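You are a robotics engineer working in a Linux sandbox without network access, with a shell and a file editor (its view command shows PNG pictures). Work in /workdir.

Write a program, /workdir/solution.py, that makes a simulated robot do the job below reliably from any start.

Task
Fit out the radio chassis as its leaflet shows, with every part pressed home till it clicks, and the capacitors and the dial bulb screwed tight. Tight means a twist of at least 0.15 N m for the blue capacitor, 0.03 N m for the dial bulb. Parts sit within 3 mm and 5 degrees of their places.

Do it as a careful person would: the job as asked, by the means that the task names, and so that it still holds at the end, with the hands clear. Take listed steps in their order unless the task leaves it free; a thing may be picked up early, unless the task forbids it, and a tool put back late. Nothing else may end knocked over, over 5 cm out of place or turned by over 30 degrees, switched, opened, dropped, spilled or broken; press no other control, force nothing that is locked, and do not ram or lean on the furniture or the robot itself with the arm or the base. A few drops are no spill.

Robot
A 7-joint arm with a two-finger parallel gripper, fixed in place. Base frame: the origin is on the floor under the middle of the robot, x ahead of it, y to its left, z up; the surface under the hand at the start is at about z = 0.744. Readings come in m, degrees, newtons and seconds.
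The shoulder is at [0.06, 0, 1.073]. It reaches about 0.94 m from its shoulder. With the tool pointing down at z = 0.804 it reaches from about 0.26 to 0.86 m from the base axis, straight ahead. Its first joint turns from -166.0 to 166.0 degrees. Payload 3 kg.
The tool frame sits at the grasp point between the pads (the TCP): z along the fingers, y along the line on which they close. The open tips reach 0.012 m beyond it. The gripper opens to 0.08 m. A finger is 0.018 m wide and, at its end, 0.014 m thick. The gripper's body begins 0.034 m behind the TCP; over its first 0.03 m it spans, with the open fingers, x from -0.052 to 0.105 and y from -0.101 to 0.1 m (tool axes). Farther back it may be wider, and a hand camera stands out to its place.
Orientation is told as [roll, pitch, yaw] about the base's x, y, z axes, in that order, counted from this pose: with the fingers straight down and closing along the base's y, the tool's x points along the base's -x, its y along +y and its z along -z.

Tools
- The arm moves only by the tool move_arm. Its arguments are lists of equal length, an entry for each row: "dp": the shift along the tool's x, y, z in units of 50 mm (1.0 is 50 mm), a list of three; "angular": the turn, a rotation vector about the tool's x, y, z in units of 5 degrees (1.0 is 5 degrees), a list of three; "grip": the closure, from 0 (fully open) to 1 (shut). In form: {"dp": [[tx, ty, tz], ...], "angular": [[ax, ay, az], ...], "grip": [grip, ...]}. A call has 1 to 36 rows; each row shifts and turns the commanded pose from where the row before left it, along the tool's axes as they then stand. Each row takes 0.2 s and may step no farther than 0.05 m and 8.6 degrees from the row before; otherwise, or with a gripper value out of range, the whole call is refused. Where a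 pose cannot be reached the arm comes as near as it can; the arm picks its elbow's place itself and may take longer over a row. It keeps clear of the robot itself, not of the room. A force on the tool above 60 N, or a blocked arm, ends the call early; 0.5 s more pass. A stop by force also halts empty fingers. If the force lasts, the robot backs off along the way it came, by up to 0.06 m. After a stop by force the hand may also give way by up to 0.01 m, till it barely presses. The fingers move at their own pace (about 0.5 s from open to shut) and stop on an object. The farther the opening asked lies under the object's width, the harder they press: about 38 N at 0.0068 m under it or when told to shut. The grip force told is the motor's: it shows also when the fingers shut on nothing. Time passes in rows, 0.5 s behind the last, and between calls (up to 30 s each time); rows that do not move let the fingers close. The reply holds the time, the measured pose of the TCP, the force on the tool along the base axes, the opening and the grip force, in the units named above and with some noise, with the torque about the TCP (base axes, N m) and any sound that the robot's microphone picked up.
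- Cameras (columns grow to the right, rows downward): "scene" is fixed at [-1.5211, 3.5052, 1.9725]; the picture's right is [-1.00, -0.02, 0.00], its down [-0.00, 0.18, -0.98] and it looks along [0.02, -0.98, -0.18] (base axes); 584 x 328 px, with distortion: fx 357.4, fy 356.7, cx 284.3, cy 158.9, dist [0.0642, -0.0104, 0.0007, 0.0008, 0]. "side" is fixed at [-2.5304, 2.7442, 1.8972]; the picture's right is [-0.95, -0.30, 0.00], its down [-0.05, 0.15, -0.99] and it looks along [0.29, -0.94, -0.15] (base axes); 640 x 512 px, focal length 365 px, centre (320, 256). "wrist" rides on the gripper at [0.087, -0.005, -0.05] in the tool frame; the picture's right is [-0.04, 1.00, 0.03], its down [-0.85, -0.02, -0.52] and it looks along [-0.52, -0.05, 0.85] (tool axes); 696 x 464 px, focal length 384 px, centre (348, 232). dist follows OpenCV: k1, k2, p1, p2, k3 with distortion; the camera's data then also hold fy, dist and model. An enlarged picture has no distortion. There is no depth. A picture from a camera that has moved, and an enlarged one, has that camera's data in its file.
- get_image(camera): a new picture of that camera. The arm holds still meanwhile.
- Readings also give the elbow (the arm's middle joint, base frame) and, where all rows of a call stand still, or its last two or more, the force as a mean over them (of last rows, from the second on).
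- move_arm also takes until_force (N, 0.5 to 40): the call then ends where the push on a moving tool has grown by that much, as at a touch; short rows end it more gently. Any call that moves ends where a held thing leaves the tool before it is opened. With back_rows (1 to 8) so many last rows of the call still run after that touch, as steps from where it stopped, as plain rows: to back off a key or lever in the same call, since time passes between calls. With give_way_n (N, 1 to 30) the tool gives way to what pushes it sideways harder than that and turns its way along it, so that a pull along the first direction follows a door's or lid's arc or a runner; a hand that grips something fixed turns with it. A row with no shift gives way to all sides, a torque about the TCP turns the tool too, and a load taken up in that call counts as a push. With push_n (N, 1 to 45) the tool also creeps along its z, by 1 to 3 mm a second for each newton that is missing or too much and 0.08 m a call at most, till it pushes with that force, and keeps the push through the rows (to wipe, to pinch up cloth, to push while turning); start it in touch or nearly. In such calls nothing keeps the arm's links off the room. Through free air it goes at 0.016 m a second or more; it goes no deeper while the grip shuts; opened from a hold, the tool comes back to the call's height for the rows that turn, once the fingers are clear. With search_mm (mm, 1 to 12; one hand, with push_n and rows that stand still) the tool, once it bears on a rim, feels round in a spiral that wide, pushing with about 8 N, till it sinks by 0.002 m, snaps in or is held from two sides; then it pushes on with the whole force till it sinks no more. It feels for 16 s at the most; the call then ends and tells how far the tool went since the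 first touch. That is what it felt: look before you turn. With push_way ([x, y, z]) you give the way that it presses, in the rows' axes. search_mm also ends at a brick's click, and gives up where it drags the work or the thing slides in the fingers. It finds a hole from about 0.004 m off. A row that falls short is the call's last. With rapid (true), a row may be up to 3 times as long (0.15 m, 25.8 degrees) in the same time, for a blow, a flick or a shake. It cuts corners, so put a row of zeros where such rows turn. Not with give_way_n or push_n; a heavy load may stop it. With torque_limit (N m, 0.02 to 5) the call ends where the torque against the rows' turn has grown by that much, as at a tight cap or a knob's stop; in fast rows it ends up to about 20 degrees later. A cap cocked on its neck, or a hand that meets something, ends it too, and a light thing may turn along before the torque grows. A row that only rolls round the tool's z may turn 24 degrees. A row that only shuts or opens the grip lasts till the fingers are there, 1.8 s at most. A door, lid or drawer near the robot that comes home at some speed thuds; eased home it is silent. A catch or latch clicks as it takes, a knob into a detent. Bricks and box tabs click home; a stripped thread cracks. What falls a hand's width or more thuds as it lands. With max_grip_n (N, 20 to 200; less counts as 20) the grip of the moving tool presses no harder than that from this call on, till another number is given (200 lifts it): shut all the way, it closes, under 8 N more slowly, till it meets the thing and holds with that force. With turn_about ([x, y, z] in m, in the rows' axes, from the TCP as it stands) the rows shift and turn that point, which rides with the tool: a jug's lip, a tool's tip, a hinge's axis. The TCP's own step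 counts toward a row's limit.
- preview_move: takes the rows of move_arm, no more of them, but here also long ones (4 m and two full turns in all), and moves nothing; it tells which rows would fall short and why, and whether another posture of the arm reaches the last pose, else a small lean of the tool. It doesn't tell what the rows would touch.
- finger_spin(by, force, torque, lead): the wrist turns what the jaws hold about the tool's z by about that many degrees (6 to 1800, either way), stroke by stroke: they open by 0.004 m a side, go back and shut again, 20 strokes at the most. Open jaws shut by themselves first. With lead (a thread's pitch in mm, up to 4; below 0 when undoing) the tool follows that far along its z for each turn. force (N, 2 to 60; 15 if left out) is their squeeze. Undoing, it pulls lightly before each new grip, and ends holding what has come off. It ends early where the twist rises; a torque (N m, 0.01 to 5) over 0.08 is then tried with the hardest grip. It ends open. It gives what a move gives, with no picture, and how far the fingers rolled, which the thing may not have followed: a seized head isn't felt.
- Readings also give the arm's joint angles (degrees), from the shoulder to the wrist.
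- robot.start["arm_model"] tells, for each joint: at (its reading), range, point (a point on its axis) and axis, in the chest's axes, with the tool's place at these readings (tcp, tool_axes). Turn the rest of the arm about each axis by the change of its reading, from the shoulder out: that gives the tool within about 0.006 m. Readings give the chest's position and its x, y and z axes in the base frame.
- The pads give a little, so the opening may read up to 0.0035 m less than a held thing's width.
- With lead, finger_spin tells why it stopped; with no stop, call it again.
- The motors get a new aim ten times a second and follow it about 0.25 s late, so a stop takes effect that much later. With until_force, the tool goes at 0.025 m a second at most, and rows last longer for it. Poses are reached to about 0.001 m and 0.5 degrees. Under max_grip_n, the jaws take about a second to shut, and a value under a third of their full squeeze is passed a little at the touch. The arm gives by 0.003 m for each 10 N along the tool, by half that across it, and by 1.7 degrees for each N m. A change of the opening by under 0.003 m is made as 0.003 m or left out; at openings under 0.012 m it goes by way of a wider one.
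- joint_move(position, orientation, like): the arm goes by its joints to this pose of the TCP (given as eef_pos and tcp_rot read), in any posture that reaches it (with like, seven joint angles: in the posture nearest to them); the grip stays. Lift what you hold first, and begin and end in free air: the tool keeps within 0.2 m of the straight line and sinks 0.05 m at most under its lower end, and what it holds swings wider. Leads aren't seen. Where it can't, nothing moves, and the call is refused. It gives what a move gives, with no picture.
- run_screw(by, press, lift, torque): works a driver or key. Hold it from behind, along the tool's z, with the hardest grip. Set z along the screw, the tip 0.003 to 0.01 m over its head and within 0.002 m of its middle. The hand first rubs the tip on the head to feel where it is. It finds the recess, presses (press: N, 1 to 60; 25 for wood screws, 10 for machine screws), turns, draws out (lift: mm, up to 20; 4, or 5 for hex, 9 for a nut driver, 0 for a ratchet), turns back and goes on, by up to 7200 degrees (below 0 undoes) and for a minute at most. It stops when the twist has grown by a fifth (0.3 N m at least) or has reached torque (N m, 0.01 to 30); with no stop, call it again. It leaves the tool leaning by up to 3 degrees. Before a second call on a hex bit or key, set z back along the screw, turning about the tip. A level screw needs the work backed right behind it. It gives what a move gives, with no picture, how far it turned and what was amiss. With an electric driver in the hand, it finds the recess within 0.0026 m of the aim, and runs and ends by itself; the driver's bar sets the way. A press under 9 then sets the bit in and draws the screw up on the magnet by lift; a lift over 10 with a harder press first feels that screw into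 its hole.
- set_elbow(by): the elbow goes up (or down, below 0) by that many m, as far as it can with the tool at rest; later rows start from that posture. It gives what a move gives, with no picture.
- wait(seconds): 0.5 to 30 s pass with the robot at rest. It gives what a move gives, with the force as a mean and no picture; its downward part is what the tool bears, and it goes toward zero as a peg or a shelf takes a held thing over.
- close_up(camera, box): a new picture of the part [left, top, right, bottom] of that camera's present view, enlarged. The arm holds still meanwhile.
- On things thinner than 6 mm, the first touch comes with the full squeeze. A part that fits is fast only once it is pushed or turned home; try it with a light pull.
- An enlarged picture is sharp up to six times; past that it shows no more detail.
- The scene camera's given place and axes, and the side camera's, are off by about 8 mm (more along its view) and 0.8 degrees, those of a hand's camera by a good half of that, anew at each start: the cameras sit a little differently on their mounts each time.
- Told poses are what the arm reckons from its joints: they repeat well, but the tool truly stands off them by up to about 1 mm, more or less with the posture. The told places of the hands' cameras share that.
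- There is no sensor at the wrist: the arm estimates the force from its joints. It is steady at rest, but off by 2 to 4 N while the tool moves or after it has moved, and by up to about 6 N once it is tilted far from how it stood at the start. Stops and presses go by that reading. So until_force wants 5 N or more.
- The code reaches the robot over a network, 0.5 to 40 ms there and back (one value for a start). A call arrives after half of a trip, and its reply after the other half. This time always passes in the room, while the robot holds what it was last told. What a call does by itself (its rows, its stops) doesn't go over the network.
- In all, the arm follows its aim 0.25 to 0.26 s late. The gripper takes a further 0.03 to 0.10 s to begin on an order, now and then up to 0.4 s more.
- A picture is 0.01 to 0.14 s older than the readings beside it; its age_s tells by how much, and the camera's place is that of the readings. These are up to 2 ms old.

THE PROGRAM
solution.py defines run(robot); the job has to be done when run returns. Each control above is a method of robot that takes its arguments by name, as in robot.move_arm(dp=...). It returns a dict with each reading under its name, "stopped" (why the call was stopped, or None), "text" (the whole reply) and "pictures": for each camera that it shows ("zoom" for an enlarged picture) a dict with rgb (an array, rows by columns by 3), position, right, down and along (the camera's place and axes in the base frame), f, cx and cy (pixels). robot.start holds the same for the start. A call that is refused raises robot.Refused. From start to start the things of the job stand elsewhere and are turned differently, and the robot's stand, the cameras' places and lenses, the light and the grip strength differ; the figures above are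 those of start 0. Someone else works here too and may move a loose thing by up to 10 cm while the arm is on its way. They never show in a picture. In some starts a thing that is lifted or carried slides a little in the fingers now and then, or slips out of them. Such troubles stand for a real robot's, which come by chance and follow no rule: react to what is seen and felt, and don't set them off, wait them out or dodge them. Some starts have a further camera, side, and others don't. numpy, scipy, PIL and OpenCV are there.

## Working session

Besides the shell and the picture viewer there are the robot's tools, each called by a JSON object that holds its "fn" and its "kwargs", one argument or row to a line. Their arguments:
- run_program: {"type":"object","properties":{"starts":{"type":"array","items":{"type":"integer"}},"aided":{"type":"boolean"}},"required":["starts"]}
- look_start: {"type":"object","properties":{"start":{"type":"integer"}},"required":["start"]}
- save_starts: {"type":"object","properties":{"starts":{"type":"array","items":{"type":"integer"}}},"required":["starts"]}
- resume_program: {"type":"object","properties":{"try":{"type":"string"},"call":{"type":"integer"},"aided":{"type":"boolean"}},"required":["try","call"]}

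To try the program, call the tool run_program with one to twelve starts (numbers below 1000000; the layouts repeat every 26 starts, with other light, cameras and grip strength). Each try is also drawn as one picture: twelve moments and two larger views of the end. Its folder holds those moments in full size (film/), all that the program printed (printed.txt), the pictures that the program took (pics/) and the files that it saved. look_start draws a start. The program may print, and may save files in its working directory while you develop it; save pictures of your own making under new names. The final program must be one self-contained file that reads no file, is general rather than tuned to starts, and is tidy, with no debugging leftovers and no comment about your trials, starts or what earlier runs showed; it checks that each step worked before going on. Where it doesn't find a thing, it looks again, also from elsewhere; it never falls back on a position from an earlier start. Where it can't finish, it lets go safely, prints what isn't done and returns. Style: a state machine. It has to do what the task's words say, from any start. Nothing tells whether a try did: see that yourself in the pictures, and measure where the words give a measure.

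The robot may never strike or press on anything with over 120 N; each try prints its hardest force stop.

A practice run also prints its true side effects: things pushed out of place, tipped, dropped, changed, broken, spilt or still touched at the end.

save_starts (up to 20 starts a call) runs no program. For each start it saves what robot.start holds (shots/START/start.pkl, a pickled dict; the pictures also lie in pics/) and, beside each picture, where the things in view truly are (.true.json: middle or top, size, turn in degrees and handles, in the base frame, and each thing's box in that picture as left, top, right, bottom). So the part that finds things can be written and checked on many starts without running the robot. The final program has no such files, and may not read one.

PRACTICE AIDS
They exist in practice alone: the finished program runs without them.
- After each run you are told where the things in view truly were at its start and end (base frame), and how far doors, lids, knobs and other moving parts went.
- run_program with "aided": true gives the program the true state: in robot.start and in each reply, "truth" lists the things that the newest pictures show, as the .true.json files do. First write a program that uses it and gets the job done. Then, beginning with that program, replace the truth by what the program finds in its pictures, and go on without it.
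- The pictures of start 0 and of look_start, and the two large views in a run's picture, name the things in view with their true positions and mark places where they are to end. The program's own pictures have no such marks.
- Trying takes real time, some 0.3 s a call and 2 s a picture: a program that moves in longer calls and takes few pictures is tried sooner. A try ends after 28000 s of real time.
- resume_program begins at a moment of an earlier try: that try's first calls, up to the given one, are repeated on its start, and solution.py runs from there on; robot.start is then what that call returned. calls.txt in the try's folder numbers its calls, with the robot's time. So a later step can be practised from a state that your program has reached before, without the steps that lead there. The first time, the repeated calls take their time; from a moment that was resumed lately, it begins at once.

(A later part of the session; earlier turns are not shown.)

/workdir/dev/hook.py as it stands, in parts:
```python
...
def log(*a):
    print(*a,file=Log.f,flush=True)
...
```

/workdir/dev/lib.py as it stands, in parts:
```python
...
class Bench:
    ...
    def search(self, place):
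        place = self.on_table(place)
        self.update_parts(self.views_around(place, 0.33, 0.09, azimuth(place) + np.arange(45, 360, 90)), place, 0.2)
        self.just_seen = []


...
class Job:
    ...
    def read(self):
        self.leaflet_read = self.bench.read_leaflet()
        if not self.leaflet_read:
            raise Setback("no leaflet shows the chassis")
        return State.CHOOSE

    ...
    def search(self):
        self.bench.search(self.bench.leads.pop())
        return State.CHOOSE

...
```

```bash
cd /workdir && cat src/60_plan.py src/70_bench.py
```

```text
# ---------------------------------------------------------------- choosing grasps and places

# Heights over the foot (design mm) at which parts are gripped: from the top, then from the side, the best first.
GRIPS = {"dial bulb": (31, (30.5, 23)), "fuse": (None, (19,)), "aerial rod": (None, (50, 30, 70, 10, 90)),
         "capacitor": (64, (56, 48, 38, 22)), "glass valve": (49, (46, 38, 28, 14)), "coil": (56, (50, 44, 35, 21)),
         "screening can": (61, (54, 46, 34, 16)), **dict.fromkeys(PRINTED_VALVES, (77, (49, 45, 71, 13)))}
TIGHTENING = {"dial bulb": (15, 0.06), "capacitor": (20, 0.2)}  # squeeze (N) and twist (N m), with a reserve
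FIT, STAND, LAY = range(3)
SLACKS = (7 * MM, 3.5 * MM)


@dataclass
class Move:
    """Where the hand takes or leaves a part, and how wide it is open there."""
    pose: Pose
    opening: float
    cost: float


@dataclass
class Grasp(Move):
    """A way to take a part, after which it can be fitted, stood up, or only laid down elsewhere."""
    use: int
    width: float


def way_out(axes):
    """The steepest direction along the pads."""
    closing = axes[..., 1]
    return unit(UP - closing[..., 2:] * closing)


def shortfall(gap, least, ample):
    return np.where(gap < least * MM, np.inf, 5 * (np.maximum(ample - gap / MM, 0) / (ample - least)) ** 2)


def hand_tests(arm, scene, poses, openings, leeway=0.0):
    """Functions that give costs for some of the poses, the quickest first: for tight room and for strain."""
    def at(some, out, points):
        return poses[some].shifted(out * way_out(poses.axes[some])).world(points)

    def rough(some, out=0.0):
        return np.where(scene.clearance(at(some, out, ROUGH_BODY), 4 * MM).min(1) > 3 * MM, 0, np.inf)

    def tips(some):
        points = np.hstack([at(some, out, fingers(openings[some])) for out in (0, 0.02)])
        return (0.3 * shortfall(scene.height(points).min(1), 1, 3)
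                + shortfall(scene.to_solids(points, 6 * MM).min(1), 0.7, 6))

    def posture(some):
        joints, strain = arm.model.postures(poses[some], leeway)
        return (0.6 * strain + 0.1 * np.linalg.norm(joints - arm.joints, axis=1)
                + shortfall(arm.model.clearance(joints, scene), 12, 40))

    def body(some):
        points = at(some, 0.0, BODY)
        return (0.3 * shortfall(scene.height(points).min(1), 3, 9) + rough(some, 0.03)
                + shortfall(scene.to_solids(points, 12 * MM).min(1), 3, 12)
                + shortfall(np.minimum(scene.to_walls(points[:, ::3]), to_column(points[:, ::3])).min(1), 8, 30))

    return [rough, posture, tips, body]


def choose(cost, tests):
    """Index and total cost of the best option; the cost is infinite if none passes the tests."""
    totals, order = np.full(len(cost) + 1, np.inf), np.argsort(cost)
    for some in np.split(order, range(50, len(order), 200)):
        running = cost[some]
        for test in tests:
            hopeful = running < totals.min()
            some, running = some[hopeful], running[hopeful]
            if len(some):
                running = running + test(some)
        totals[some] = running
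    return np.argmin(totals), totals.min()


def finger_reach(lean):
    """How far a finger's lowest corner passes the grasp point toward the axis of a part."""
    return TIP * np.cos(np.radians(lean)) + HALF_FINGER * np.abs(np.sin(np.radians(lean)))


def span(kind, skew, along):
    """Middle and width of the part between pads that are skewed against its axis and shifted along themselves."""
    points = kind.skin @ turn("z", skew)
    across = points[np.abs(points[:, 0] - along) < HALF_FINGER + 1.5 * MM * bool(skew), 1]
    return (across.max() + across.min()) / 2, np.ptp(across)


def straight_grasps(kind, lies, cradled):
    """Rows of use, skew, lean toward the top, twist, shift along and across the pads, width and cost.

    Only the corner of a leaning finger fits between the saddles of the fuse's cradle, or between its clips.
    """
    top, sides = GRIPS[kind.name]
    for lean, twist in product((50, 45, 40, 35, 20, 10, 0, -10, -20, -35, -45), (0, 180)):
        lowest = (np.concatenate([FINGER, ROUGH_BODY]) @ (turn("y", lean) @ TOOL_DOWN @ turn("z", twist))[0]).min()
        for rank, grip in enumerate(sides):
            along, over_foot = grip * kind.mm - kind.length / 2, grip * kind.mm + lowest
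            costs = {LAY: 7 + abs(lean) / 45 + 50 * abs(along)}
            if kind.name == "fuse" and abs(lean) <= 20:
                along = np.sign(lean) * MM
                costs = {} if cradled and abs(lean) < 20 else {**costs, FIT: 4 - abs(lean) / 5}
            elif kind.name == "aerial rod" and abs(lean) <= 20 and rank == 0:
                costs[FIT] = abs(lean) / 15
            elif top and lean >= 35 and over_foot > 3.5 * MM:
                costs = {STAND: abs(lean - 46) / 10 + 0.3 * (rank + shortfall(over_foot, 3, 12)) + (2 if lies else 6)}
            for use, cost in costs.items():
                yield use, 0, lean, twist, along, *span(kind, 0, along), cost
    if top and not lies:
        along = top * kind.mm - kind.length / 2
        leaning = [] if kind.name in TIGHTENING else product((76, 64), (0, 180))
        for lean, twist in [(90, 0), *leaning]:
            yield FIT, 0, lean, twist, along, 0, 2 * kind.radius_at(along - 8 * MM), (90 - lean) / 12


def skewed_grasps(kind):
    """Likewise for grasps that take a lying part aslant or by its ends; no finger may slip into a hollow end."""
    for skew, side in product((-60, -45, -30, -15, 15, 30, 45, 60, 90), (-1, 0, 1)):
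        along = side * np.abs(heading(skew)) @ [kind.length / 5, 4 * MM, 0]
        if "hollow" in kind.colours and abs(skew) > 45:
            along = side * (kind.radius - 3 * MM)
            if abs(skew) != (90 if side else 60):
                continue
        middle, width = span(kind, skew, along)
        for lean, twist in product((-45, -35, -20, -10, 0, 10, 20, 35, 45), (0, 180)):
            cost = (9 if skew == 90 else 9.5 + abs(skew) / 25) + abs(side) + abs(lean) / 30
            yield LAY, skew, lean, twist, along, middle, width, cost


def plan_grasp(arm, scene, part, failed=(), seating_cost=lambda held, width: 0):
    """The best grasp for the part that is unlike the failed poses and suits its seat, or None."""
    kind, lies = part.kind, abs(part.axis[2]) < 0.7
    deepest, cradled = max(kind.radius - 3 * MM, 3 * MM), scene.height(part.centre) > kind.radius + 8 * MM
    shapes, rolls, bites = list(straight_grasps(kind, lies, cradled)), range(0, 360, 10), [(deepest, 0)]
    if lies:
        shapes, rolls = shapes + list(skewed_grasps(kind)), (0, -7, 7, -14, 14, -22, 22, -32, 32)
        bites = [(bite, 5 * MM / bite) for bite in {deepest, max(0.35 * kind.radius, 3 * MM), 2 * MM}]
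        bites += [(7 * MM, 0)] * (kind.name == "aerial rod")
    options = np.array([(*shape, roll, *bite, slack)
                        for shape, roll, bite, slack in product(shapes, rolls, bites, SLACKS)
                        if shape[6] + 2 * slack < FULL_OPENING + 2 * MM])
    use, skew, lean, twist, along, across, width, cost, roll, bite, shallow, slack = options.T
    frames = part.frame() @ turn("z", skew) @ turn("x", roll)
    shifts = np.stack([along, across, np.maximum(finger_reach(lean) - bite, 0) * (lies | (use == LAY))], 1)
    poses = Pose(part.centre + (frames @ shifts[..., None])[..., 0],
                 frames @ turn("y", lean) @ TOOL_DOWN @ turn("z", twist))
    openings = np.minimum(width + 2 * slack, FULL_OPENING)
    cost = np.where(poses.axes[:, 2, 2] < -0.55, cost + shallow + 7 * np.abs(poses.axes[:, 2, 1]), np.inf)
    for pose in failed:
        unlike = (np.linalg.norm(poses.position - pose.position, axis=1) / 0.012
                  + angle_between(poses.axes[..., 2], pose.axes[:, 2]) / 25)
        cost += 5 * np.exp(-unlike ** 2) * (poses.axes[..., 1] @ pose.axes[:, 1]) ** 8
    _, first, alike = np.unique([use, lean, twist, bite], axis=1, return_index=True, return_inverse=True)
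    at_seat = cache(lambda i: seating_cost(poses[i].to_tool(part), width[i]) if use[i] == FIT else 0)
    tests = hand_tests(arm, scene, poses, openings) + [
        lambda some: [0 if use[i] != LAY or can_lay(poses[i], part, openings[i]) else np.inf for i in some],
        lambda some: list(map(at_seat, first[alike.ravel()[some]]))]
    best, total = choose(cost, tests)
    return Grasp(poses[best], openings[best], total, int(use[best]), width[best]) if np.isfinite(total) else None


def attitude(held, axis, upward):
    """Axes of the tool that turn the held part's axis that way; if it lies, that side of the tool is up."""
    toward = upward + np.array([0.001, 0, -0.1]) if abs(axis[2]) < 0.7 else np.array([0.0, 1.0, 0.0])
    return replace(held, axis=axis).frame() @ held.frame(toward).T


def can_lay(pose, part, opening):
    """Whether the hand that takes the part at that pose clears the table when it lays the part down."""
    held = pose.to_tool(part)
    hand = np.concatenate([fingers(opening), BODY + 2 * MM * UP])
    return ((hand - held.centre) @ attitude(held, heading(0), pose.axes[2])[2]).min() > 1.2 * MM - part.kind.radius


def plan_seating(arm, scene, held, width, seated, blindness, leeway):
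    """The best pose of the hand that has the held part where the seated one is to be, or None."""
    clipped = held.kind.name in CLIPPED
    yaw, slack = np.array(list(product(range(0, 360, 180 if clipped else 10), SLACKS))).T
    axes = turn("z", yaw) @ attitude(held, seated.axis, -UP)
    poses, openings = Pose(seated.centre - axes @ held.centre, axes), width + 2 * slack
    tests = hand_tests(arm, scene, poses.shifted(UP * 3 * MM * clipped), openings, leeway)
    tests.append(lambda some: [3 * blindness(poses[i].shifted(0.02 * UP)) for i in some])
    best, total = choose(1.0 * (slack < 5 * MM), tests)
    return Move(poses[best], openings[best], total) if np.isfinite(total) else None


def plan_drawing(arm, scene, chassis, shift):
    """The best hold on the core of the chassis's transformer for drawing it by the shift, or None."""
    poses = Pose(chassis.world([(100, 64, 108)] * 2), turn("z", chassis.yaw + np.array([0, 180])) @ TOOL_DOWN)
    openings = np.full(len(poses), 0.05)
    best, total = choose(arm.model.postures(poses.shifted(shift), LEEWAY)[1], hand_tests(arm, scene, poses, openings))
    return Move(poses[best], openings[best], total) if np.isfinite(total) else None


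def free_spots(scene, near, used):
    """The best places on the table for setting a part down and taking it again, and their costs."""
    table = scene.table
    spots = Grid(table.frame.origin, turn("z", table.frame.yaw), (-0.5, 0.5), table.low[1] + [0.09, 0.45], 0.03)
    spots = spots.points().reshape(-1, 3)
    cost = (1.5 * shortfall(scene.to_solids(spots + 0.01 * UP, 0.11), 50, 110) + 2 * flat_distance(spots, near)
            + 1.5 * shortfall(table.margins(spots).min(1), 85, 170)
            + np.interp(flat_distance(spots, SHOULDER), (0.41, 0.46, 0.62, 0.75), (0.7, 0, 0, 1.3), np.inf, np.inf)
            + sum(1.5 * (flat_distance(spots, place) < 0.04) for place in used))
    best = np.argsort(cost)[:60]
    return spots[best], cost[best]


def plan_setting_down(arm, scene, held, upright, spots, cost):
    """The best pose of the hand that stands or lays the held part on one of the spots, or None.

    A laid part leaves room for the leaning grasp that stands it up, and would roll along the table's edge.
    """
    spot, yaw = np.array(list(product(range(len(spots)), range(0, 360, 15)))).T
    axes = turn("z", yaw) @ attitude(held, UP if upright else heading(0), arm.pose.axes[2])
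    centres = spots[spot] + UP * (held.kind.length / 2 if upright else held.kind.radius)
    poses = Pose(centres - axes @ held.centre, axes)
    openings = np.full(len(poses), min(arm.width + 2 * SLACKS[0], FULL_OPENING))
    cost, tests = cost[spot], hand_tests(arm, scene, poses.shifted(3 * MM * UP * (not upright)), openings)
    if not upright:
        lean = 20 if held.kind.name in CLIPPED else 45
        again = Pose(spots[spot] + 0.02 * (UP + heading(yaw)), turn("z", yaw) @ turn("y", lean) @ TOOL_DOWN)
        cost = cost + 2 * (heading(yaw) @ heading(scene.table.frame.yaw)) ** 2
        tests += hand_tests(arm, scene, again, openings)
    best, total = choose(cost, tests)
    return Move(poses[best], openings[best], total) if np.isfinite(total) else None
# ---------------------------------------------------------------- keeping track of the bench

MOST_DRAWN = 0.035  # from the chassis's first place


@dataclass(eq=False)
class Seat:
    """A place on the chassis (design mm): that of a standing part's foot, or of a lying part's middle."""
    name: str
    place: tuple
    done: bool = False
    cleared: bool = False  # of loose parts that it would hem in
    effort: int = 0  # steps spent on it


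def leaflet_seats(valves):
    """All seats in the order of the leaflet's steps, given the valves that it shows in the large sockets."""
    def seats(names, sockets, height=48.5):
        return [Seat(name, (x, y, height)) for name, (x, y) in zip(names, SOCKETS[sockets])]

    return (seats(["dial bulb"], "bulb") + [Seat("fuse", (-118, 0, 62)), Seat("aerial rod", (-105, 64, 102))]
            + seats(["capacitor"] * 2, "capacitor") + seats(valves, "valve")
            + seats(["glass valve"] * 3, "glass")
            + seats(["coil"] * 2, "coil") + seats(["screening can"] * 3, "glass", 45.3))


class Bench:
    """What is known of the table and the things on it, and the looks that keep this up to date."""
    FIRST_SPREAD = [0.02, 0.02, 0.01, 0.1, 0.03]
    CHASSIS_VIEWS = ((90, 0.06, 0.22), (0, 0.1, 0.2), (0, -0.06, 0.3), (-80, 0.06, 0.22), (180, 0.06, 0.22))

    def __init__(self, arm):
        self.arm, self.camera = arm, Camera(arm)
        self.chassis = self.table = self.kinds = self.white = None
        self.cards, self.holders, self.clutter, self.overviews = [], [], [], []
        self.drawn = np.zeros(3)  # how far the hand has shifted the chassis
        self.jogs = cycle((0, 0.06, -0.04, 0.03))  # each survey looks from other places
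        self.seats = leaflet_seats(PRINTED_VALVES)
        self.loose = []
        self.just_seen = []
        self.leads = []  # places near which a part went missing
        self.doubted = []  # parts that were not where they seemed to be

    @property
    def scene(self):
        fitted = [self.seated(seat) for seat in self.seats if seat.done]
        return Scene(self.table, chassis_blocks(self.chassis) + fitted + self.others + self.loose)

    @property
    def others(self):
        return [card_block(card) for card in self.cards] + self.holders + self.clutter

    def after_drawing(self, shift):
        """The bench as it would be with the chassis shifted."""
        bench = copy(self)
        bench.chassis = replace(self.chassis, origin=self.chassis.origin + shift)
        return bench

    def shift_away(self, part):
        """The shift of the chassis that gives the part the most room and disturbs other things the least."""
        shifts = MOST_DRAWN * heading(np.arange(0, 360, 10)) - self.drawn
        plate, outline = chassis_blocks(self.chassis)[0], box_outline(*PLATE_HALF, 8)[0]
        rim = self.chassis.world(np.stack([outline.real, outline.imag, np.full(len(outline), 8)], 1)) + shifts[:, None]
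        pushed, rolled = (Scene(self.table, solids).to_solids(rim, 2 * MM).min(1)
                          for solids in (self.others, self.loose))
        return shifts[np.argmax(plate.distance(part.centre - shifts) + 5 * pushed + 0.3 * rolled)]

    def seated(self, seat):
        kind, place = self.kinds[seat.name], self.chassis.world(seat.place)
        if seat.name in CLIPPED:
            return Part(kind, place, heading(self.chassis.yaw))
        return Part(kind, place + UP * kind.length / 2, UP)

    def missing(self):
        return Counter(seat.name for seat in self.seats if not seat.done) - Counter(p.kind.name for p in self.loose)

    def doubts(self, part):
        return len(twins(part, self.doubted))

    def free_seats(self, name):
        return [seat for seat in self.seats if seat.name == name and not seat.done]

    def put_off(self, seat):
        """Lets the other seats for that kind of part come first."""
        last = max(index for index, other in enumerate(self.seats) if other.name == seat.name)
        self.seats.remove(seat)
        self.seats.insert(last, seat)

    def overlook(self, swing):
        """Finds the chassis, the table and the leaflets roughly, from high above the robot's front."""
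        arm, camera = self.arm, self.camera

        def view_from(pose):
            arm.glide(pose, 0.2)
            arm.raise_elbow()
            return camera.shoot()

        high = arm.pose.shifted(UP * (1.22 - arm.pose.position[2]))
        arm.glide(high, 0.15)
        views = [view_from(Pose(turn("z", swing) @ high.position, turn("z", swing + yaw) @ high.axes))
                 for yaw in (0, 70, -70)]
        chassis = max((spot_chassis(view, ROUGH_TABLE_Z, [0.96]) for view in views), key=lambda found: found[1])[0]
        bearing = azimuth(chassis.origin)
        eye = 0.33 * heading(bearing) + 1.33 * UP
        self.overviews = views + [view_from(camera.aimed(eye, eye + 0.5 * heading(way) - UP, way, 0.0))
                                  for way in bearing + np.array([-55, 0, 55])]
        chassis, _, agreeing = fit_chassis(self.overviews[3:], chassis, RIMS, 0.02, self.FIRST_SPREAD)
        if agreeing < 6:
            raise Setback("the chassis is not seen")
        self.chassis = chassis
        self.map_room(self.overviews)

    def map_room(self, views):
        wood = WoodMap(views, self.chassis)
        self.table = find_table(wood, azimuth(self.chassis.origin))
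        self.cards = find_cards(wood, self.table)

    def survey(self):
        """Looks at the whole table from above, and finds from that the camera's true mount and all things."""
        scene, views, bearing = self.scene, [], azimuth(self.chassis.origin)
        plate = self.chassis.world(UP * PLATE_TOP)
        for roll, aside, height in self.CHASSIS_VIEWS:
            views += self.camera.look(scene, plate, height * UP - aside * heading(bearing + roll),
                                      bearing + roll + np.arange(-30, 31, 10))
        left, jog = -0.84 if self.kinds else -0.66, next(self.jogs)
        for row, y in enumerate(self.table.low[1] - jog + np.array([0.58, 0.43, 0.28, 0.13])):
            for x in np.arange(min(self.table.high[0], 1) + jog - 0.12 - 0.07 * (row % 2), left, -0.16)[::(-1) ** row]:
                spot = self.table.frame.world([x / MM, y / MM, 0])
                if flat_distance(spot, SHOULDER) < 0.98:
                    views += self.camera.look(scene, spot, 0.38 * UP)
        if not self.kinds:
            self.calibrate(views)
        table = self.table
        layers = Layers(views, table.frame.origin, table.frame.yaw,
                        (left - 0.06, min(table.high[0], 1)), (table.low[1], table.high[1]))
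        self.holders, self.clutter, self.loose, self.leads = find_holders(layers, self.chassis.scale), [], [], []
        self.loose = self.find_parts(layers)
        self.clutter = [Clutter(layers, self.scene)]

    def find_parts(self, layers, expected=()):
        """The missing parts that the layers show; those near the chassis and in several views are the likelier."""
        def likelihood(part):
            nearness = np.interp(flat_distance(part.centre, self.chassis.origin), (0.55, 0.7), (1, 0.6))
            witnesses = len(best_views(layers.views, part, 2))
            return part.score * part.kind.radius ** 0.2 * nearness * witnesses ** 2 * 0.6 ** self.doubts(part)

        rated = rate_parts(layers, self.kinds, self.missing(), self.white, self.scene, expected)
        return select_parts(rated, self.missing(), likelihood)

    def calibrate(self, views):
        chassis, error = self.chassis, np.zeros(6)
        for marks, reach in ((RIMS, 0.02), (MARKS, 0.003), (MARKS, 0.0015)):
            chassis, error, agreeing = fit_chassis(views + self.overviews[3:], chassis, marks, reach,
                                                   self.FIRST_SPREAD, error)
        if agreeing < 40:
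            self.chassis = None
            raise Setback("the chassis is not seen clearly")
        self.chassis, self.camera.mount_error = chassis, error
        for view in self.overviews:
            view.correct(error)
        self.map_room(views + self.overviews)
        self.kinds, self.white = {name: Kind(name, chassis.scale) for name in PROFILES}, plate_tone(views, chassis)

    def read_leaflet(self):
        """Tells whether one of the leaflets has shown which valve goes where."""
        cards = sorted(self.cards, key=lambda card: flat_distance(card.origin, self.chassis.origin))
        for card, aside in product(cards, (60, 130)):
            ahead = card.yaw + 90
            for view in self.camera.look(self.scene, card.world([aside, -40, 100]), 0.28 * UP - 0.22 * heading(ahead),
                                         ahead + np.arange(-20, 21, 10)):
                valves = read_plan(view, card)
                if valves:
                    self.seats = leaflet_seats(valves)
                    return True
        return False

    def track_chassis(self, views):
        """Follows the chassis, which may have slid; tells whether the views show it."""
        for first in ([], [(MARKS, 0.006)], [(RIMS, 0.02), (MARKS, 0.003)]):
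            chassis = replace(self.chassis, origin=self.on_table(self.chassis.origin))
            for marks, reach in first + [(MARKS, 0.002)]:
                spread = [reach / 2, reach / 2, 0.0004, 2 * reach, 1e-6]
                chassis, _, agreeing = fit_chassis(views, chassis, marks, reach, spread)
            points, scene = self.chassis.world(MARKS[:, :3]), self.scene
            in_sight = sum((view.sees(points) & ~scene.hidden(points, view.eye)).sum() for view in views)
            if agreeing >= max(4 if first else 2, in_sight / 2):
                self.chassis = chassis
                return True
        return False

    def sighting(self, views, part, spread, reach):
        """The part as the views show it within reach of its place, with a score for its outline and its colours."""
        scene = self.scene
        hidden = scene.without(*(other for other in scene.parts if overlap(other, part))).hidden
        seen = fit_part(views, part, np.diag(spread), (reach, 0.0015), hidden)
        return replace(seen, score=seen.score * colour_match(views, seen, self.white, hidden))

    def shows_loose(self, view, part):
        return self.sighting([view], part, [0.001, 0.001, 0.0004, 0.005, 0.005, 0.01], 0.003).score > FAINT

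    def shows_seated(self, views, seat):
        if not views:
            return False
        self.track_chassis(views)
        seated = self.seated(seat)
        seen = self.sighting(views, seated, [0.0005, 0.0005, 0.002, 0.01, 0.01, 0.01], 0.004)
        return seen.score > FAINT and np.linalg.norm(seen.centre - seated.centre) < 3 * MM

    def confirm(self, seat, views):
        """Marks the seat as done if these views or closer ones show its part in it, and tells so."""
        place, seat.done = self.seated(seat).centre, True
        if not self.shows_seated(views, seat):
            seat.done = self.shows_seated(self.views_around(place, 0.2, 0.12, (60, 180, 300)), seat)
        if not seat.done:
            self.leads.append(place)
        return seat.done

    def blindness(self, pose):
        """From 0 to 1: how few of the chassis's marks the camera would see with the tool at the pose."""
        mount, points = self.camera.mount, self.chassis.world(MARKS[:, :3])
        eye = pose.position + pose.axes @ mount.position
        right, down, along = ((points - eye) @ pose.axes @ mount.axes).T
        in_sight = (np.abs(right) < 0.8 * along) & (np.abs(down + 0.12 * along) < 0.4 * along)
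        return 0.7 ** (in_sight & ~self.scene.hidden(points, eye)).sum()

    def refind_chassis(self, held=None):
        views = self.views_around(self.chassis.origin, 0.34, 0.05, (0, 180), held)
        if self.track_chassis(views):
            return
        known = self.chassis
        for view in views:
            self.chassis = spot_chassis(view, known.origin[2], [known.scale])[0]
            if self.track_chassis(views):
                return
        self.chassis = known
        raise Setback("the chassis is not seen")

    def on_table(self, point):
        return np.append(point[:2], self.table.frame.origin[2])

    def views_around(self, place, height, aside, bearings, held=None):
        return [view for bearing in bearings
                for view in self.camera.look(self.scene, place, height * UP + aside * heading(bearing), held=held)]

    def update_parts(self, views, place, reach):
        """Finds the parts within reach of the place anew; those that no longer show are taken to be missing."""
        def well_seen(parts):
            return [part for part in parts if len(best_views(views, part, 2)) == 2]

        near = well_seen(p for p in self.loose if flat_distance(p.centre, place) < reach)
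        self.loose = [p for p in self.loose if p not in near]
        span = (-reach - 0.05, reach + 0.05)
        layers = Layers(views, self.on_table(place), 0.0, span, span)
        found = self.find_parts(layers, near)
        self.loose, self.just_seen = self.loose + found, well_seen(found)
        self.leads += [p.centre for p in near if self.missing()[p.kind.name] and not twins(p, found)]

    def inspect(self, part):
        if abs(part.axis[2]) < 0.7:
            views = self.views_around(part.centre, 0.21, 0.07, azimuth(part.axis) + np.array([25, 205]))
        else:
            views = self.views_around(part.centre, 0.19, 0.115, azimuth(part.centre) + np.array([90, 270]))
        self.update_parts(views, part.centre, 0.075)
        if part in self.loose:
            self.loose.remove(part)
            self.leads.append(part.centre)
        if not any(other.kind is part.kind for other in self.just_seen):
            self.doubted.append(part)

    def search(self, place):
        place = self.on_table(place)
        self.update_parts(self.views_around(place, 0.33, 0.09, azimuth(place) + np.arange(45, 360, 90)), place, 0.2)
        self.just_seen = []
```

```bash
cd /workdir && ls runs/042_start142 runs/042_start142/film; ls runs/042_start142/pics | tail -3
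```

```text
runs/042_start142:
calls.txt
film
film.png
log.pkl
log.txt
pics
printed.txt
solution.py

runs/042_start142/film:
00_0s.png
01_47s.png
02_93s.png
03_166s.png
04_316s.png
05_538s.png
06_900s.png
07_1106s.png
08_1362s.png
09_1677s.png
10_2067s.png
11_2421s.png
989_wrist.png
999_wrist.json
999_wrist.png
```

View /workdir/runs/042_start142/film.png

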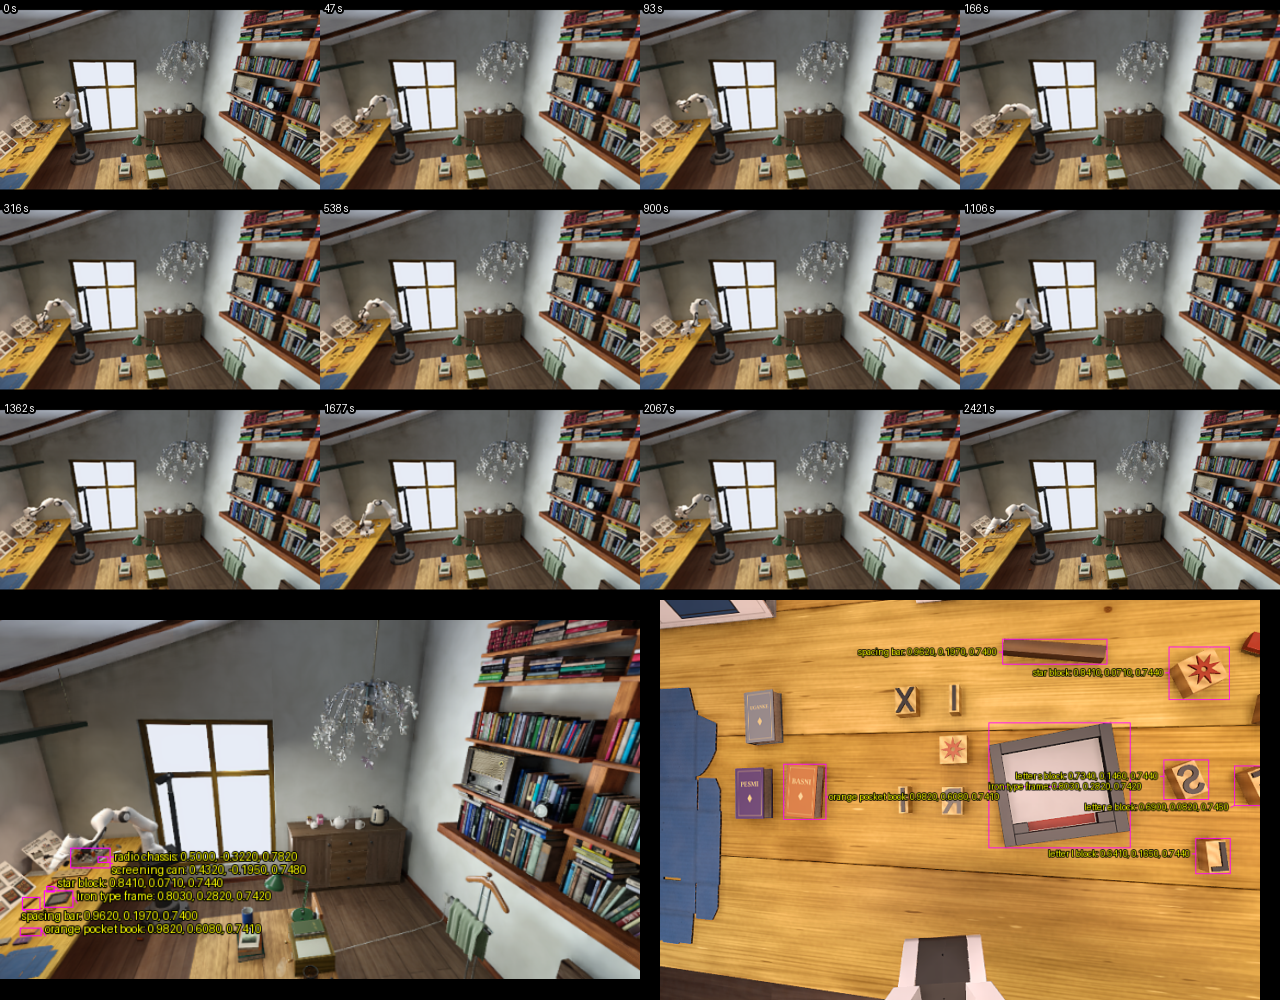

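```bash
cd /workdir && cat dev/slips.py; export OMP_NUM_THREADS=1; python3 dev/slips.py 2>&1 | tail -70 | cut -c1-200; sed -n 1,75p src/30_parts.py
```

```text
import re,glob,numpy as np
for f in sorted(glob.glob('/workdir/runs/0[2-9]*/log.txt')):
    if '022' in f: continue
    s=open(f).read(); tz=None
    for m in re.finditer(r'SETBACK stopped in row \d+: the held thing left.*?\[(.*?)\]',s):
        h=re.findall(r'\n\[.*?\] (\w+) (.*)',s[:m.start()])[-1]; g0=re.findall(r'grasp (.*?) use.*xyz \[(.*?)\]',s[:m.start()])[-1]
        p=np.array(m.group(1).split(),float); G=re.findall(r'grasp '+g0[0]+r' use.*xyz \[(.*?)\]',s[m.end():])
        G=[np.array(g.split(),float) for g in G]
        old=[np.array(g.split(),float) for g in re.findall(r'grasp '+g0[0]+r' use.*xyz \[(.*?)\]',s[:m.start()])]
        print(f.split('/')[3],h[0],g0[0],'h %.0f'%(1000*(p[2]-G[0][2])) if G else '', ['%.0f'%(1000*np.linalg.norm((g-p)[:2])) for g in G[:1]])
029_start0 SET_DOWN gold valve h 56 ['27']
029_start1 INSERT capacitor h 137 ['334']
029_start1 INSERT capacitor h 138 ['56']
029_start9 INSERT capacitor h 108 ['105']
032_start8 SET_DOWN capacitor h 58 ['72']
033_start2 SET_DOWN coil h 125 ['56']
033_start2 INSERT coil h 189 ['23']
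033_start2 PICK screening can h 41 ['40']
033_start5 PICK capacitor h 67 ['2']
034_start62 SET_DOWN coil h 95 ['139']
035_start67 PICK capacitor h 87 ['64']
038_start44 PICK gold valve h 28 ['49']
038_start83 PICK capacitor h 49 ['24']
038_start83 PICK coil h 48 ['305']
038_start91 INSERT capacitor h 192 ['413']
038_start91 SET_DOWN capacitor h 107 ['66']
038_start91 PICK capacitor h 64 ['0']
040_start117 PICK gold valve h 33 ['56']
040_start121 PICK capacitor h 88 ['42']
040_start121 PICK coil h 48 ['11']
040_start121 SET_DOWN coil h 100 ['33']
040_start121 PICK coil h 42 ['17']
040_start122 INSERT coil h 94 ['42']
041_start130 INSERT capacitor h 199 ['49']
041_start130 SET_DOWN coil h 87 ['153']
041_start130 PICK coil h 57 ['0']
041_start137 SET_DOWN capacitor h 54 ['11']
041_start137 SET_DOWN capacitor  []
042_start142 PICK grey valve h 41 ['25']
042_start142 PICK grey valve h 50 ['25']
042_start142 SET_DOWN coil  []
042_start163 SET_DOWN capacitor h 133 ['47']
042_start163 INSERT coil h 159 ['38']
# ---------------------------------------------------------------- the parts
# Every part is round: its profile lists (height over the foot, radius) in design mm, band by band.

def big_valve(colour):
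    return [("black", (0, 11), (2, 12.8), (11, 12.8), (12, 14.3), (21.5, 14.3)),
            (colour, (41, 16.5), (52, 16.5), (64, 11.5), (74, 11.5), (78.3, 8), (80, 4)),
            ("brass", (87, 4))]


PROFILES = {
    "dial bulb": [("brass", (0, 3.4), (1.3, 4.8), (13, 4.8)), ("cream", (16, 6.8), (28, 6.8), (31, 5.3), (34, 2))],
    "fuse": [("silver", (0, 5), (9, 5)), ("cream", (29, 5)), ("silver", (38, 5))],
    "aerial rod": [("black", (0, 5), (20, 5)), ("copper", (36, 5)), ("black", (64, 5)),
                   ("copper", (80, 5)), ("black", (100, 5))],
    "red valve": big_valve("red"),
    "gold valve": big_valve("gold"),
    "grey valve": big_valve("grey"),
    "capacitor": [("silver", (0, 6.5), (1.8, 8), (9, 8)), ("blue", (9, 13.9), (68, 13.9)),
                  ("silver", (70.5, 13.6), (72, 12))],
    "glass valve": [("silver", (0, 9), (1.8, 10.4), (12, 10.4)), ("glass", (16, 10.4)),
                    ("anode", (43.5, 10.4)), ("glass", (49.5, 10.4), (53, 8), (56, 3), (60, 1))],
    "coil": [("brown", (0, 7.2), (2, 8.8), (9, 8.8)), ("copper", (9, 16), (61, 16), (64, 13))],
    "screening can": [("hollow", (0, 14.8)), ("tin", (0, 15.8), (66.3, 15.8)), ("silver", (68.3, 13.6)),
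                      ("tin", (68.3, 6.5)), ("hole", (68.3, 0.1))],
}
COLOURS = {  # mean and spread of the tones, counted from the picture's lightness and the hue of the plate
    "black": ((-0.95, 0.15, 0.05), (0.32, 0.22, 0.15)), "grey": ((-0.38, 0.01, -0.05), (0.25, 0.09, 0.07)),
    "silver": ((-0.05, 0.08, 0.01), (0.36, 0.18, 0.16)), "tin": ((0.02, 0.06, 0.0), (0.36, 0.16, 0.13)),
    "glass": ((-0.38, 0.28, 0.19), (0.27, 0.23, 0.2)), "cream": ((0.33, 0.06, 0.06), (0.25, 0.08, 0.08)),
    "brass": ((-0.38, 0.4, 0.56), (0.36, 0.24, 0.23)), "gold": ((-0.32, 0.41, 0.89), (0.32, 0.16, 0.2)),
    "copper": ((-0.55, 0.93, 0.65), (0.4, 0.26, 0.22)), "red": ((-0.52, 1.41, 0.53), (0.28, 0.26, 0.22)),
    "blue": ((-0.56, -0.46, -0.53), (0.3, 0.19, 0.13)), "hole": ((-1.3, 0.18, 0.05), (0.35, 0.2, 0.2)),
    "brown": ((-0.84, 0.56, 0.31), (0.38, 0.25, 0.23)), "anode": ((-0.45, 0.17, 0.1), (0.25, 0.21, 0.18)),
    "hollow": ((-0.9, 0.2, 0.1), (0.35, 0.25, 0.2)), "mirrored wood": ((-0.15, 0.4, 0.38), (0.36, 0.33, 0.36)),
}


class Kind:
    """The shape of one kind of part in metres, with heights counted from its middle."""
    CELL = 0.5 * MM

    def __init__(self, name, scale):
        self.name, self.mm = name, MM * scale
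        corners = [(colour, *corner) for colour, *band in PROFILES[name] for corner in band]
        corners = [(corners[0][0], 0, 0)] + corners + [(*corners[-1][:2], 0)]
        self.colours = np.array([c[0] for c in corners[1:]])
        self.length = corners[-1][1] * self.mm
        self.profile = np.array([c[1:] for c in corners]) * self.mm - [self.length / 2, 0]
        self.radius = self.profile[:, 1].max()
        self.normals = unit(np.diff(self.profile, axis=0))[:, ::-1] * [-1, 1]
        self.spacing = self.length / 40 + self.radius / 10
        self.spread_samples()
        heights, radii = np.ogrid[-0.15:0.15:self.CELL, 0:0.15:self.CELL]
        inside = radii < self.radius_at(heights)
        self.distances = self.CELL * (ndimage.distance_transform_edt(~inside) - ndimage.distance_transform_edt(inside))

    def spread_samples(self):
        """Places along the flanks and around the rims, where edges may show, and all over the skin."""
        run = np.append(0, np.cumsum(np.linalg.norm(np.diff(self.profile, axis=0), axis=1)))
        at = np.arange(self.spacing / 2, run[-1], self.spacing)
        face = np.searchsorted(run, at) - 1
        places = np.stack([np.interp(at, run, p) for p in self.profile.T], 1)
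        self.flank, self.flank_face = (a[self.normals[face, 1] > 0.1] for a in (places, face))
        self.rim_corner, self.rim_angle = self.go_round(self.profile)
        place, angle = self.go_round(places)
        self.skin, self.skin_normals = revolve(places[place], angle), revolve(self.normals[face[place]], angle)
        bands, self.skin_band = np.unique(self.colours[face[place]], return_inverse=True)
        self.skin_tones = np.array([COLOURS[band] for band in bands])[self.skin_band]
        self.skin_mirrors = bands[self.skin_band] == "tin"

    def go_round(self, places):
        """Indices of the places and angles, evenly spaced around the circles through the places."""
        counts = (2 * np.pi * places[:, 1] / self.spacing).astype(int)
        angles = [2 * np.pi * (np.arange(n) + 0.5) / max(n, 1) for n in counts]
        return np.repeat(np.arange(len(counts)), counts), np.concatenate(angles)
```

```bash
cd /workdir; cat > dev/grasps.py <<'E'
import re,glob,numpy as np,collections,sys
rows=[]
for f in sorted(glob.glob('/workdir/runs/0*/log.txt')):
    if f.split('/')[3][:3]<(sys.argv[1] if len(sys.argv)>1 else '033'): continue
    s=open(f).read()
    ms=list(re.finditer(r'   grasp (.*?) use(\d) c(\S+) skew(\S+) lean(\S+) roll(\S+) at \[(.*?)\] w(\S+) open(\d+) xyz \[(.*?)\]',s))
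    for i,m in enumerate(ms):
        seg=s[m.end():ms[i+1].start() if i+1<len(ms) else len(s)]
        name,use,c,skew,lean,roll=m.group(1),int(m.group(2)),float(m.group(3)),float(m.group(4)),float(m.group(5)),float(m.group(6))
        at=np.array(m.group(7).split(),float); w=float(m.group(8))
        L=np.radians(lean); sx=np.sign(at[0]) or 1
        # height of TCP over axis
        hs=[abs(at[2]*np.cos(L)-sg*at[0]*np.sin(L)) for sg in (1,-1)]
        h=min(hs); bite=12.9*np.cos(L)+9*abs(np.sin(L))-h
        mm=re.search(r'PICK.*?\n(?:   sight.*\n)?      #\d+ move_arm \{\}.*? w (\S+)',seg)
        wid=float(mm.group(1))*1000 if mm else None
        out='slip' if 'held thing left' in seg else 'miss' if wid is not None and wid<4 else 'met' if 'met something' in seg else 'ok' if wid is not None else '?'
        rows.append((f.split('/')[3],name,use,c,skew,lean,roll,bite,w,wid,out))
C=collections.defaultdict(collections.Counter)
for r in rows:
    name=r[1]
    if name in('red valve','gold valve','grey valve'): name='big '+('neck' if r[8]<24 else 'base' if r[8]<29 else 'bulge')
    C[(name,'top' if r[5]>60 else 'skew' if abs(r[4])>5 else 'shallow' if r[7]<3.5 else 'mid' if r[7]<7 else 'deep')][r[10]]+=1
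for k in sorted(C): print(k,dict(C[k]))
for r in rows:
    if r[10] in('miss','met'): print(*[f'{x:.1f}' if isinstance(x,float) else x for x in r])
E
python3 dev/grasps.py | head -80; cat src/40_scene.py
```

```text
('aerial rod', 'deep') {'ok': 5}
('aerial rod', 'mid') {'ok': 34}
('aerial rod', 'shallow') {'ok': 4}
('big base', 'deep') {'ok': 4}
('big base', 'mid') {'ok': 3}
('big base', 'shallow') {'ok': 2}
('big bulge', 'deep') {'ok': 94, '?': 1}
('big bulge', 'mid') {'ok': 6}
('big bulge', 'skew') {'ok': 10}
('big neck', 'deep') {'slip': 1, 'ok': 2}
('big neck', 'mid') {'ok': 16, 'slip': 1}
('big neck', 'shallow') {'ok': 7, 'slip': 2, '?': 1, 'miss': 4}
('big neck', 'top') {'ok': 120}
('capacitor', 'deep') {'ok': 82, '?': 4}
('capacitor', 'mid') {'ok': 33, 'slip': 2}
('capacitor', 'shallow') {'ok': 5, '?': 1, 'slip': 2}
('capacitor', 'skew') {'ok': 18}
('capacitor', 'top') {'ok': 89, 'slip': 7}
('coil', 'deep') {'?': 1, 'ok': 80, 'slip': 5}
('coil', 'mid') {'slip': 2, 'ok': 19}
('coil', 'shallow') {'ok': 10, 'slip': 1}
('coil', 'skew') {'ok': 7}
('coil', 'top') {'ok': 80, 'slip': 4}
('dial bulb', 'deep') {'ok': 1}
('dial bulb', 'mid') {'ok': 56}
('dial bulb', 'shallow') {'ok': 9}
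('dial bulb', 'skew') {'ok': 11, '?': 1}
('dial bulb', 'top') {'ok': 44}
('fuse', 'mid') {'ok': 81, 'met': 1}
('fuse', 'shallow') {'ok': 6, '?': 1}
('glass valve', 'deep') {'ok': 83, 'met': 1}
('glass valve', 'mid') {'ok': 63}
('glass valve', 'shallow') {'ok': 32, 'met': 1}
('glass valve', 'skew') {'ok': 20, 'miss': 1, 'met': 1}
('glass valve', 'top') {'ok': 119, 'met': 1}
('screening can', 'deep') {'ok': 124, 'slip': 1}
('screening can', 'mid') {'ok': 40}
('screening can', 'shallow') {'ok': 2}
('screening can', 'skew') {'ok': 18}
('screening can', 'top') {'ok': 120}
033_start2 glass valve 0 0.3 -0.0 90.0 -0.0 9.0 20.2 18.7 met
033_start3 glass valve 2 17.5 -75.0 -9.0 2.0 5.4 57.6 0.0 miss
034_start58 glass valve 1 4.8 -0.0 45.0 0.0 3.5 19.9 None met
035_start59 fuse 0 8.6 0.0 -20.0 14.0 6.6 9.4 None met
038_start83 glass valve 2 11.0 -90.0 -0.0 -0.0 5.9 58.1 None met
038_start83 glass valve 2 11.2 0.0 -35.0 -7.0 9.6 20.4 None met
042_start142 grey valve 2 12.5 -0.0 20.0 -0.0 1.7 22.4 0.0 miss
042_start142 grey valve 2 15.6 -0.0 20.0 7.0 1.7 22.4 0.0 miss
042_start142 grey valve 2 14.3 0.0 20.0 14.0 1.7 22.4 0.0 miss
042_start142 grey valve 2 15.0 -0.0 20.0 14.0 1.7 22.4 0.0 miss
# ---------------------------------------------------------------- what is in the way

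FAR = 0.06
CHASSIS_BOXES = [((-160, 160), (-100, 100), PLATE_TOP),  # the plate
                 ((-148, -62), (38, 90), 85),  # the tuning capacitor
                 ((-159, -139), (55, 73), 103), ((-71, -51), (55, 73), 103),  # the clips of the rod
                 ((-138, -127.8), (-8, 8), 63.5), ((-108.2, -98), (-8, 8), 63.5),  # the clips of the fuse
                 ((83, 152), (46, 82), 101), ((95, 140), (33, 95), 90)]  # the transformer


class Block:
    """A box that stands on the table, perhaps with rounded corners or a sloping front."""

    def __init__(self, frame, x_range, y_range, height, rounding=0.0, slope=None):
        self.frame, self.rounding, self.slope = frame, rounding, slope
        self.middle = np.array([np.mean(x_range), np.mean(y_range), 0])
        self.half = np.array([np.ptp(x_range) / 2, np.ptp(y_range) / 2, height])
        self.centre = frame.world(self.middle + UP * height / 2)
        self.extent = np.abs(turn("z", frame.yaw)) @ (self.half * [1, 1, 0.5]) * MM * frame.scale

    def distance(self, points):
        local = self.frame.design(points) - self.middle
        beyond = np.abs(local) - self.half
        aside = corner_distance(*(beyond[:, :2] + self.rounding).T) - self.rounding
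        distance = corner_distance(aside, beyond[:, 2])
        if self.slope:
            distance = np.maximum(distance, (local + [0, self.half[1], 0]) @ turn("x", self.slope)[:, 2])
        return distance * MM * self.frame.scale


def chassis_blocks(chassis):
    sockets = [((x - r, x + r), (y - r, y + r), 57, r)
               for name, r in SOCKET_RADIUS.items() for x, y in SOCKETS[name]]
    return [Block(chassis, *box) for box in CHASSIS_BOXES + sockets]


def card_block(card):
    x, y = CARD_WIDTH / 2 + 4, CARD_DEPTH / 2 + 3
    return Block(card, (-x, x), (-y, y), CARD_HEIGHT + 5, slope=CARD_SLOPE)


@dataclass
class Scene:
    """The table, the walls taken to stand along its sides and back, and the solids on it."""
    table: Table
    solids: list

    @property
    def parts(self):
        return [solid for solid in self.solids if isinstance(solid, Part)]

    def without(self, *things):
        return Scene(self.table, [s for s in self.solids if s not in things])

    def to_solids(self, points, far=FAR):
        flat = points.reshape(-1, 3)
        distance = np.full(len(flat), far)
        x, y, z = np.ascontiguousarray(flat.T)
        low, high = np.array([(c.min(initial=9), c.max(initial=-9)) for c in (x, y, z)]).T
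        for solid in self.solids:
            first, last = solid.centre - solid.extent - far, solid.centre + solid.extent + far
            if (first < high).all() and (last > low).all():
                near = np.flatnonzero((z < last[2]) & (x > first[0]) & (x < last[0]) & (y > first[1]) & (y < last[1]))
                distance[near] = np.minimum(distance[near], solid.distance(flat[near]))
        return distance.reshape(points.shape[:-1])

    def to_walls(self, points):
        return self.table.margins(points)[..., [0, 2, 3]].min(-1)

    def height(self, points):
        return points[..., 2] - self.table.frame.origin[2]

    def clearance(self, points, far=FAR):
        return np.minimum.reduce([self.to_solids(points, far), self.to_walls(points), self.height(points)])

    def hidden(self, points, eye):
        ray = points + np.linspace(0.004, 0.14, 18)[:, None, None] * unit(eye - points)
        return (self.to_solids(ray, MM) < 0.5 * MM).any(0)
```

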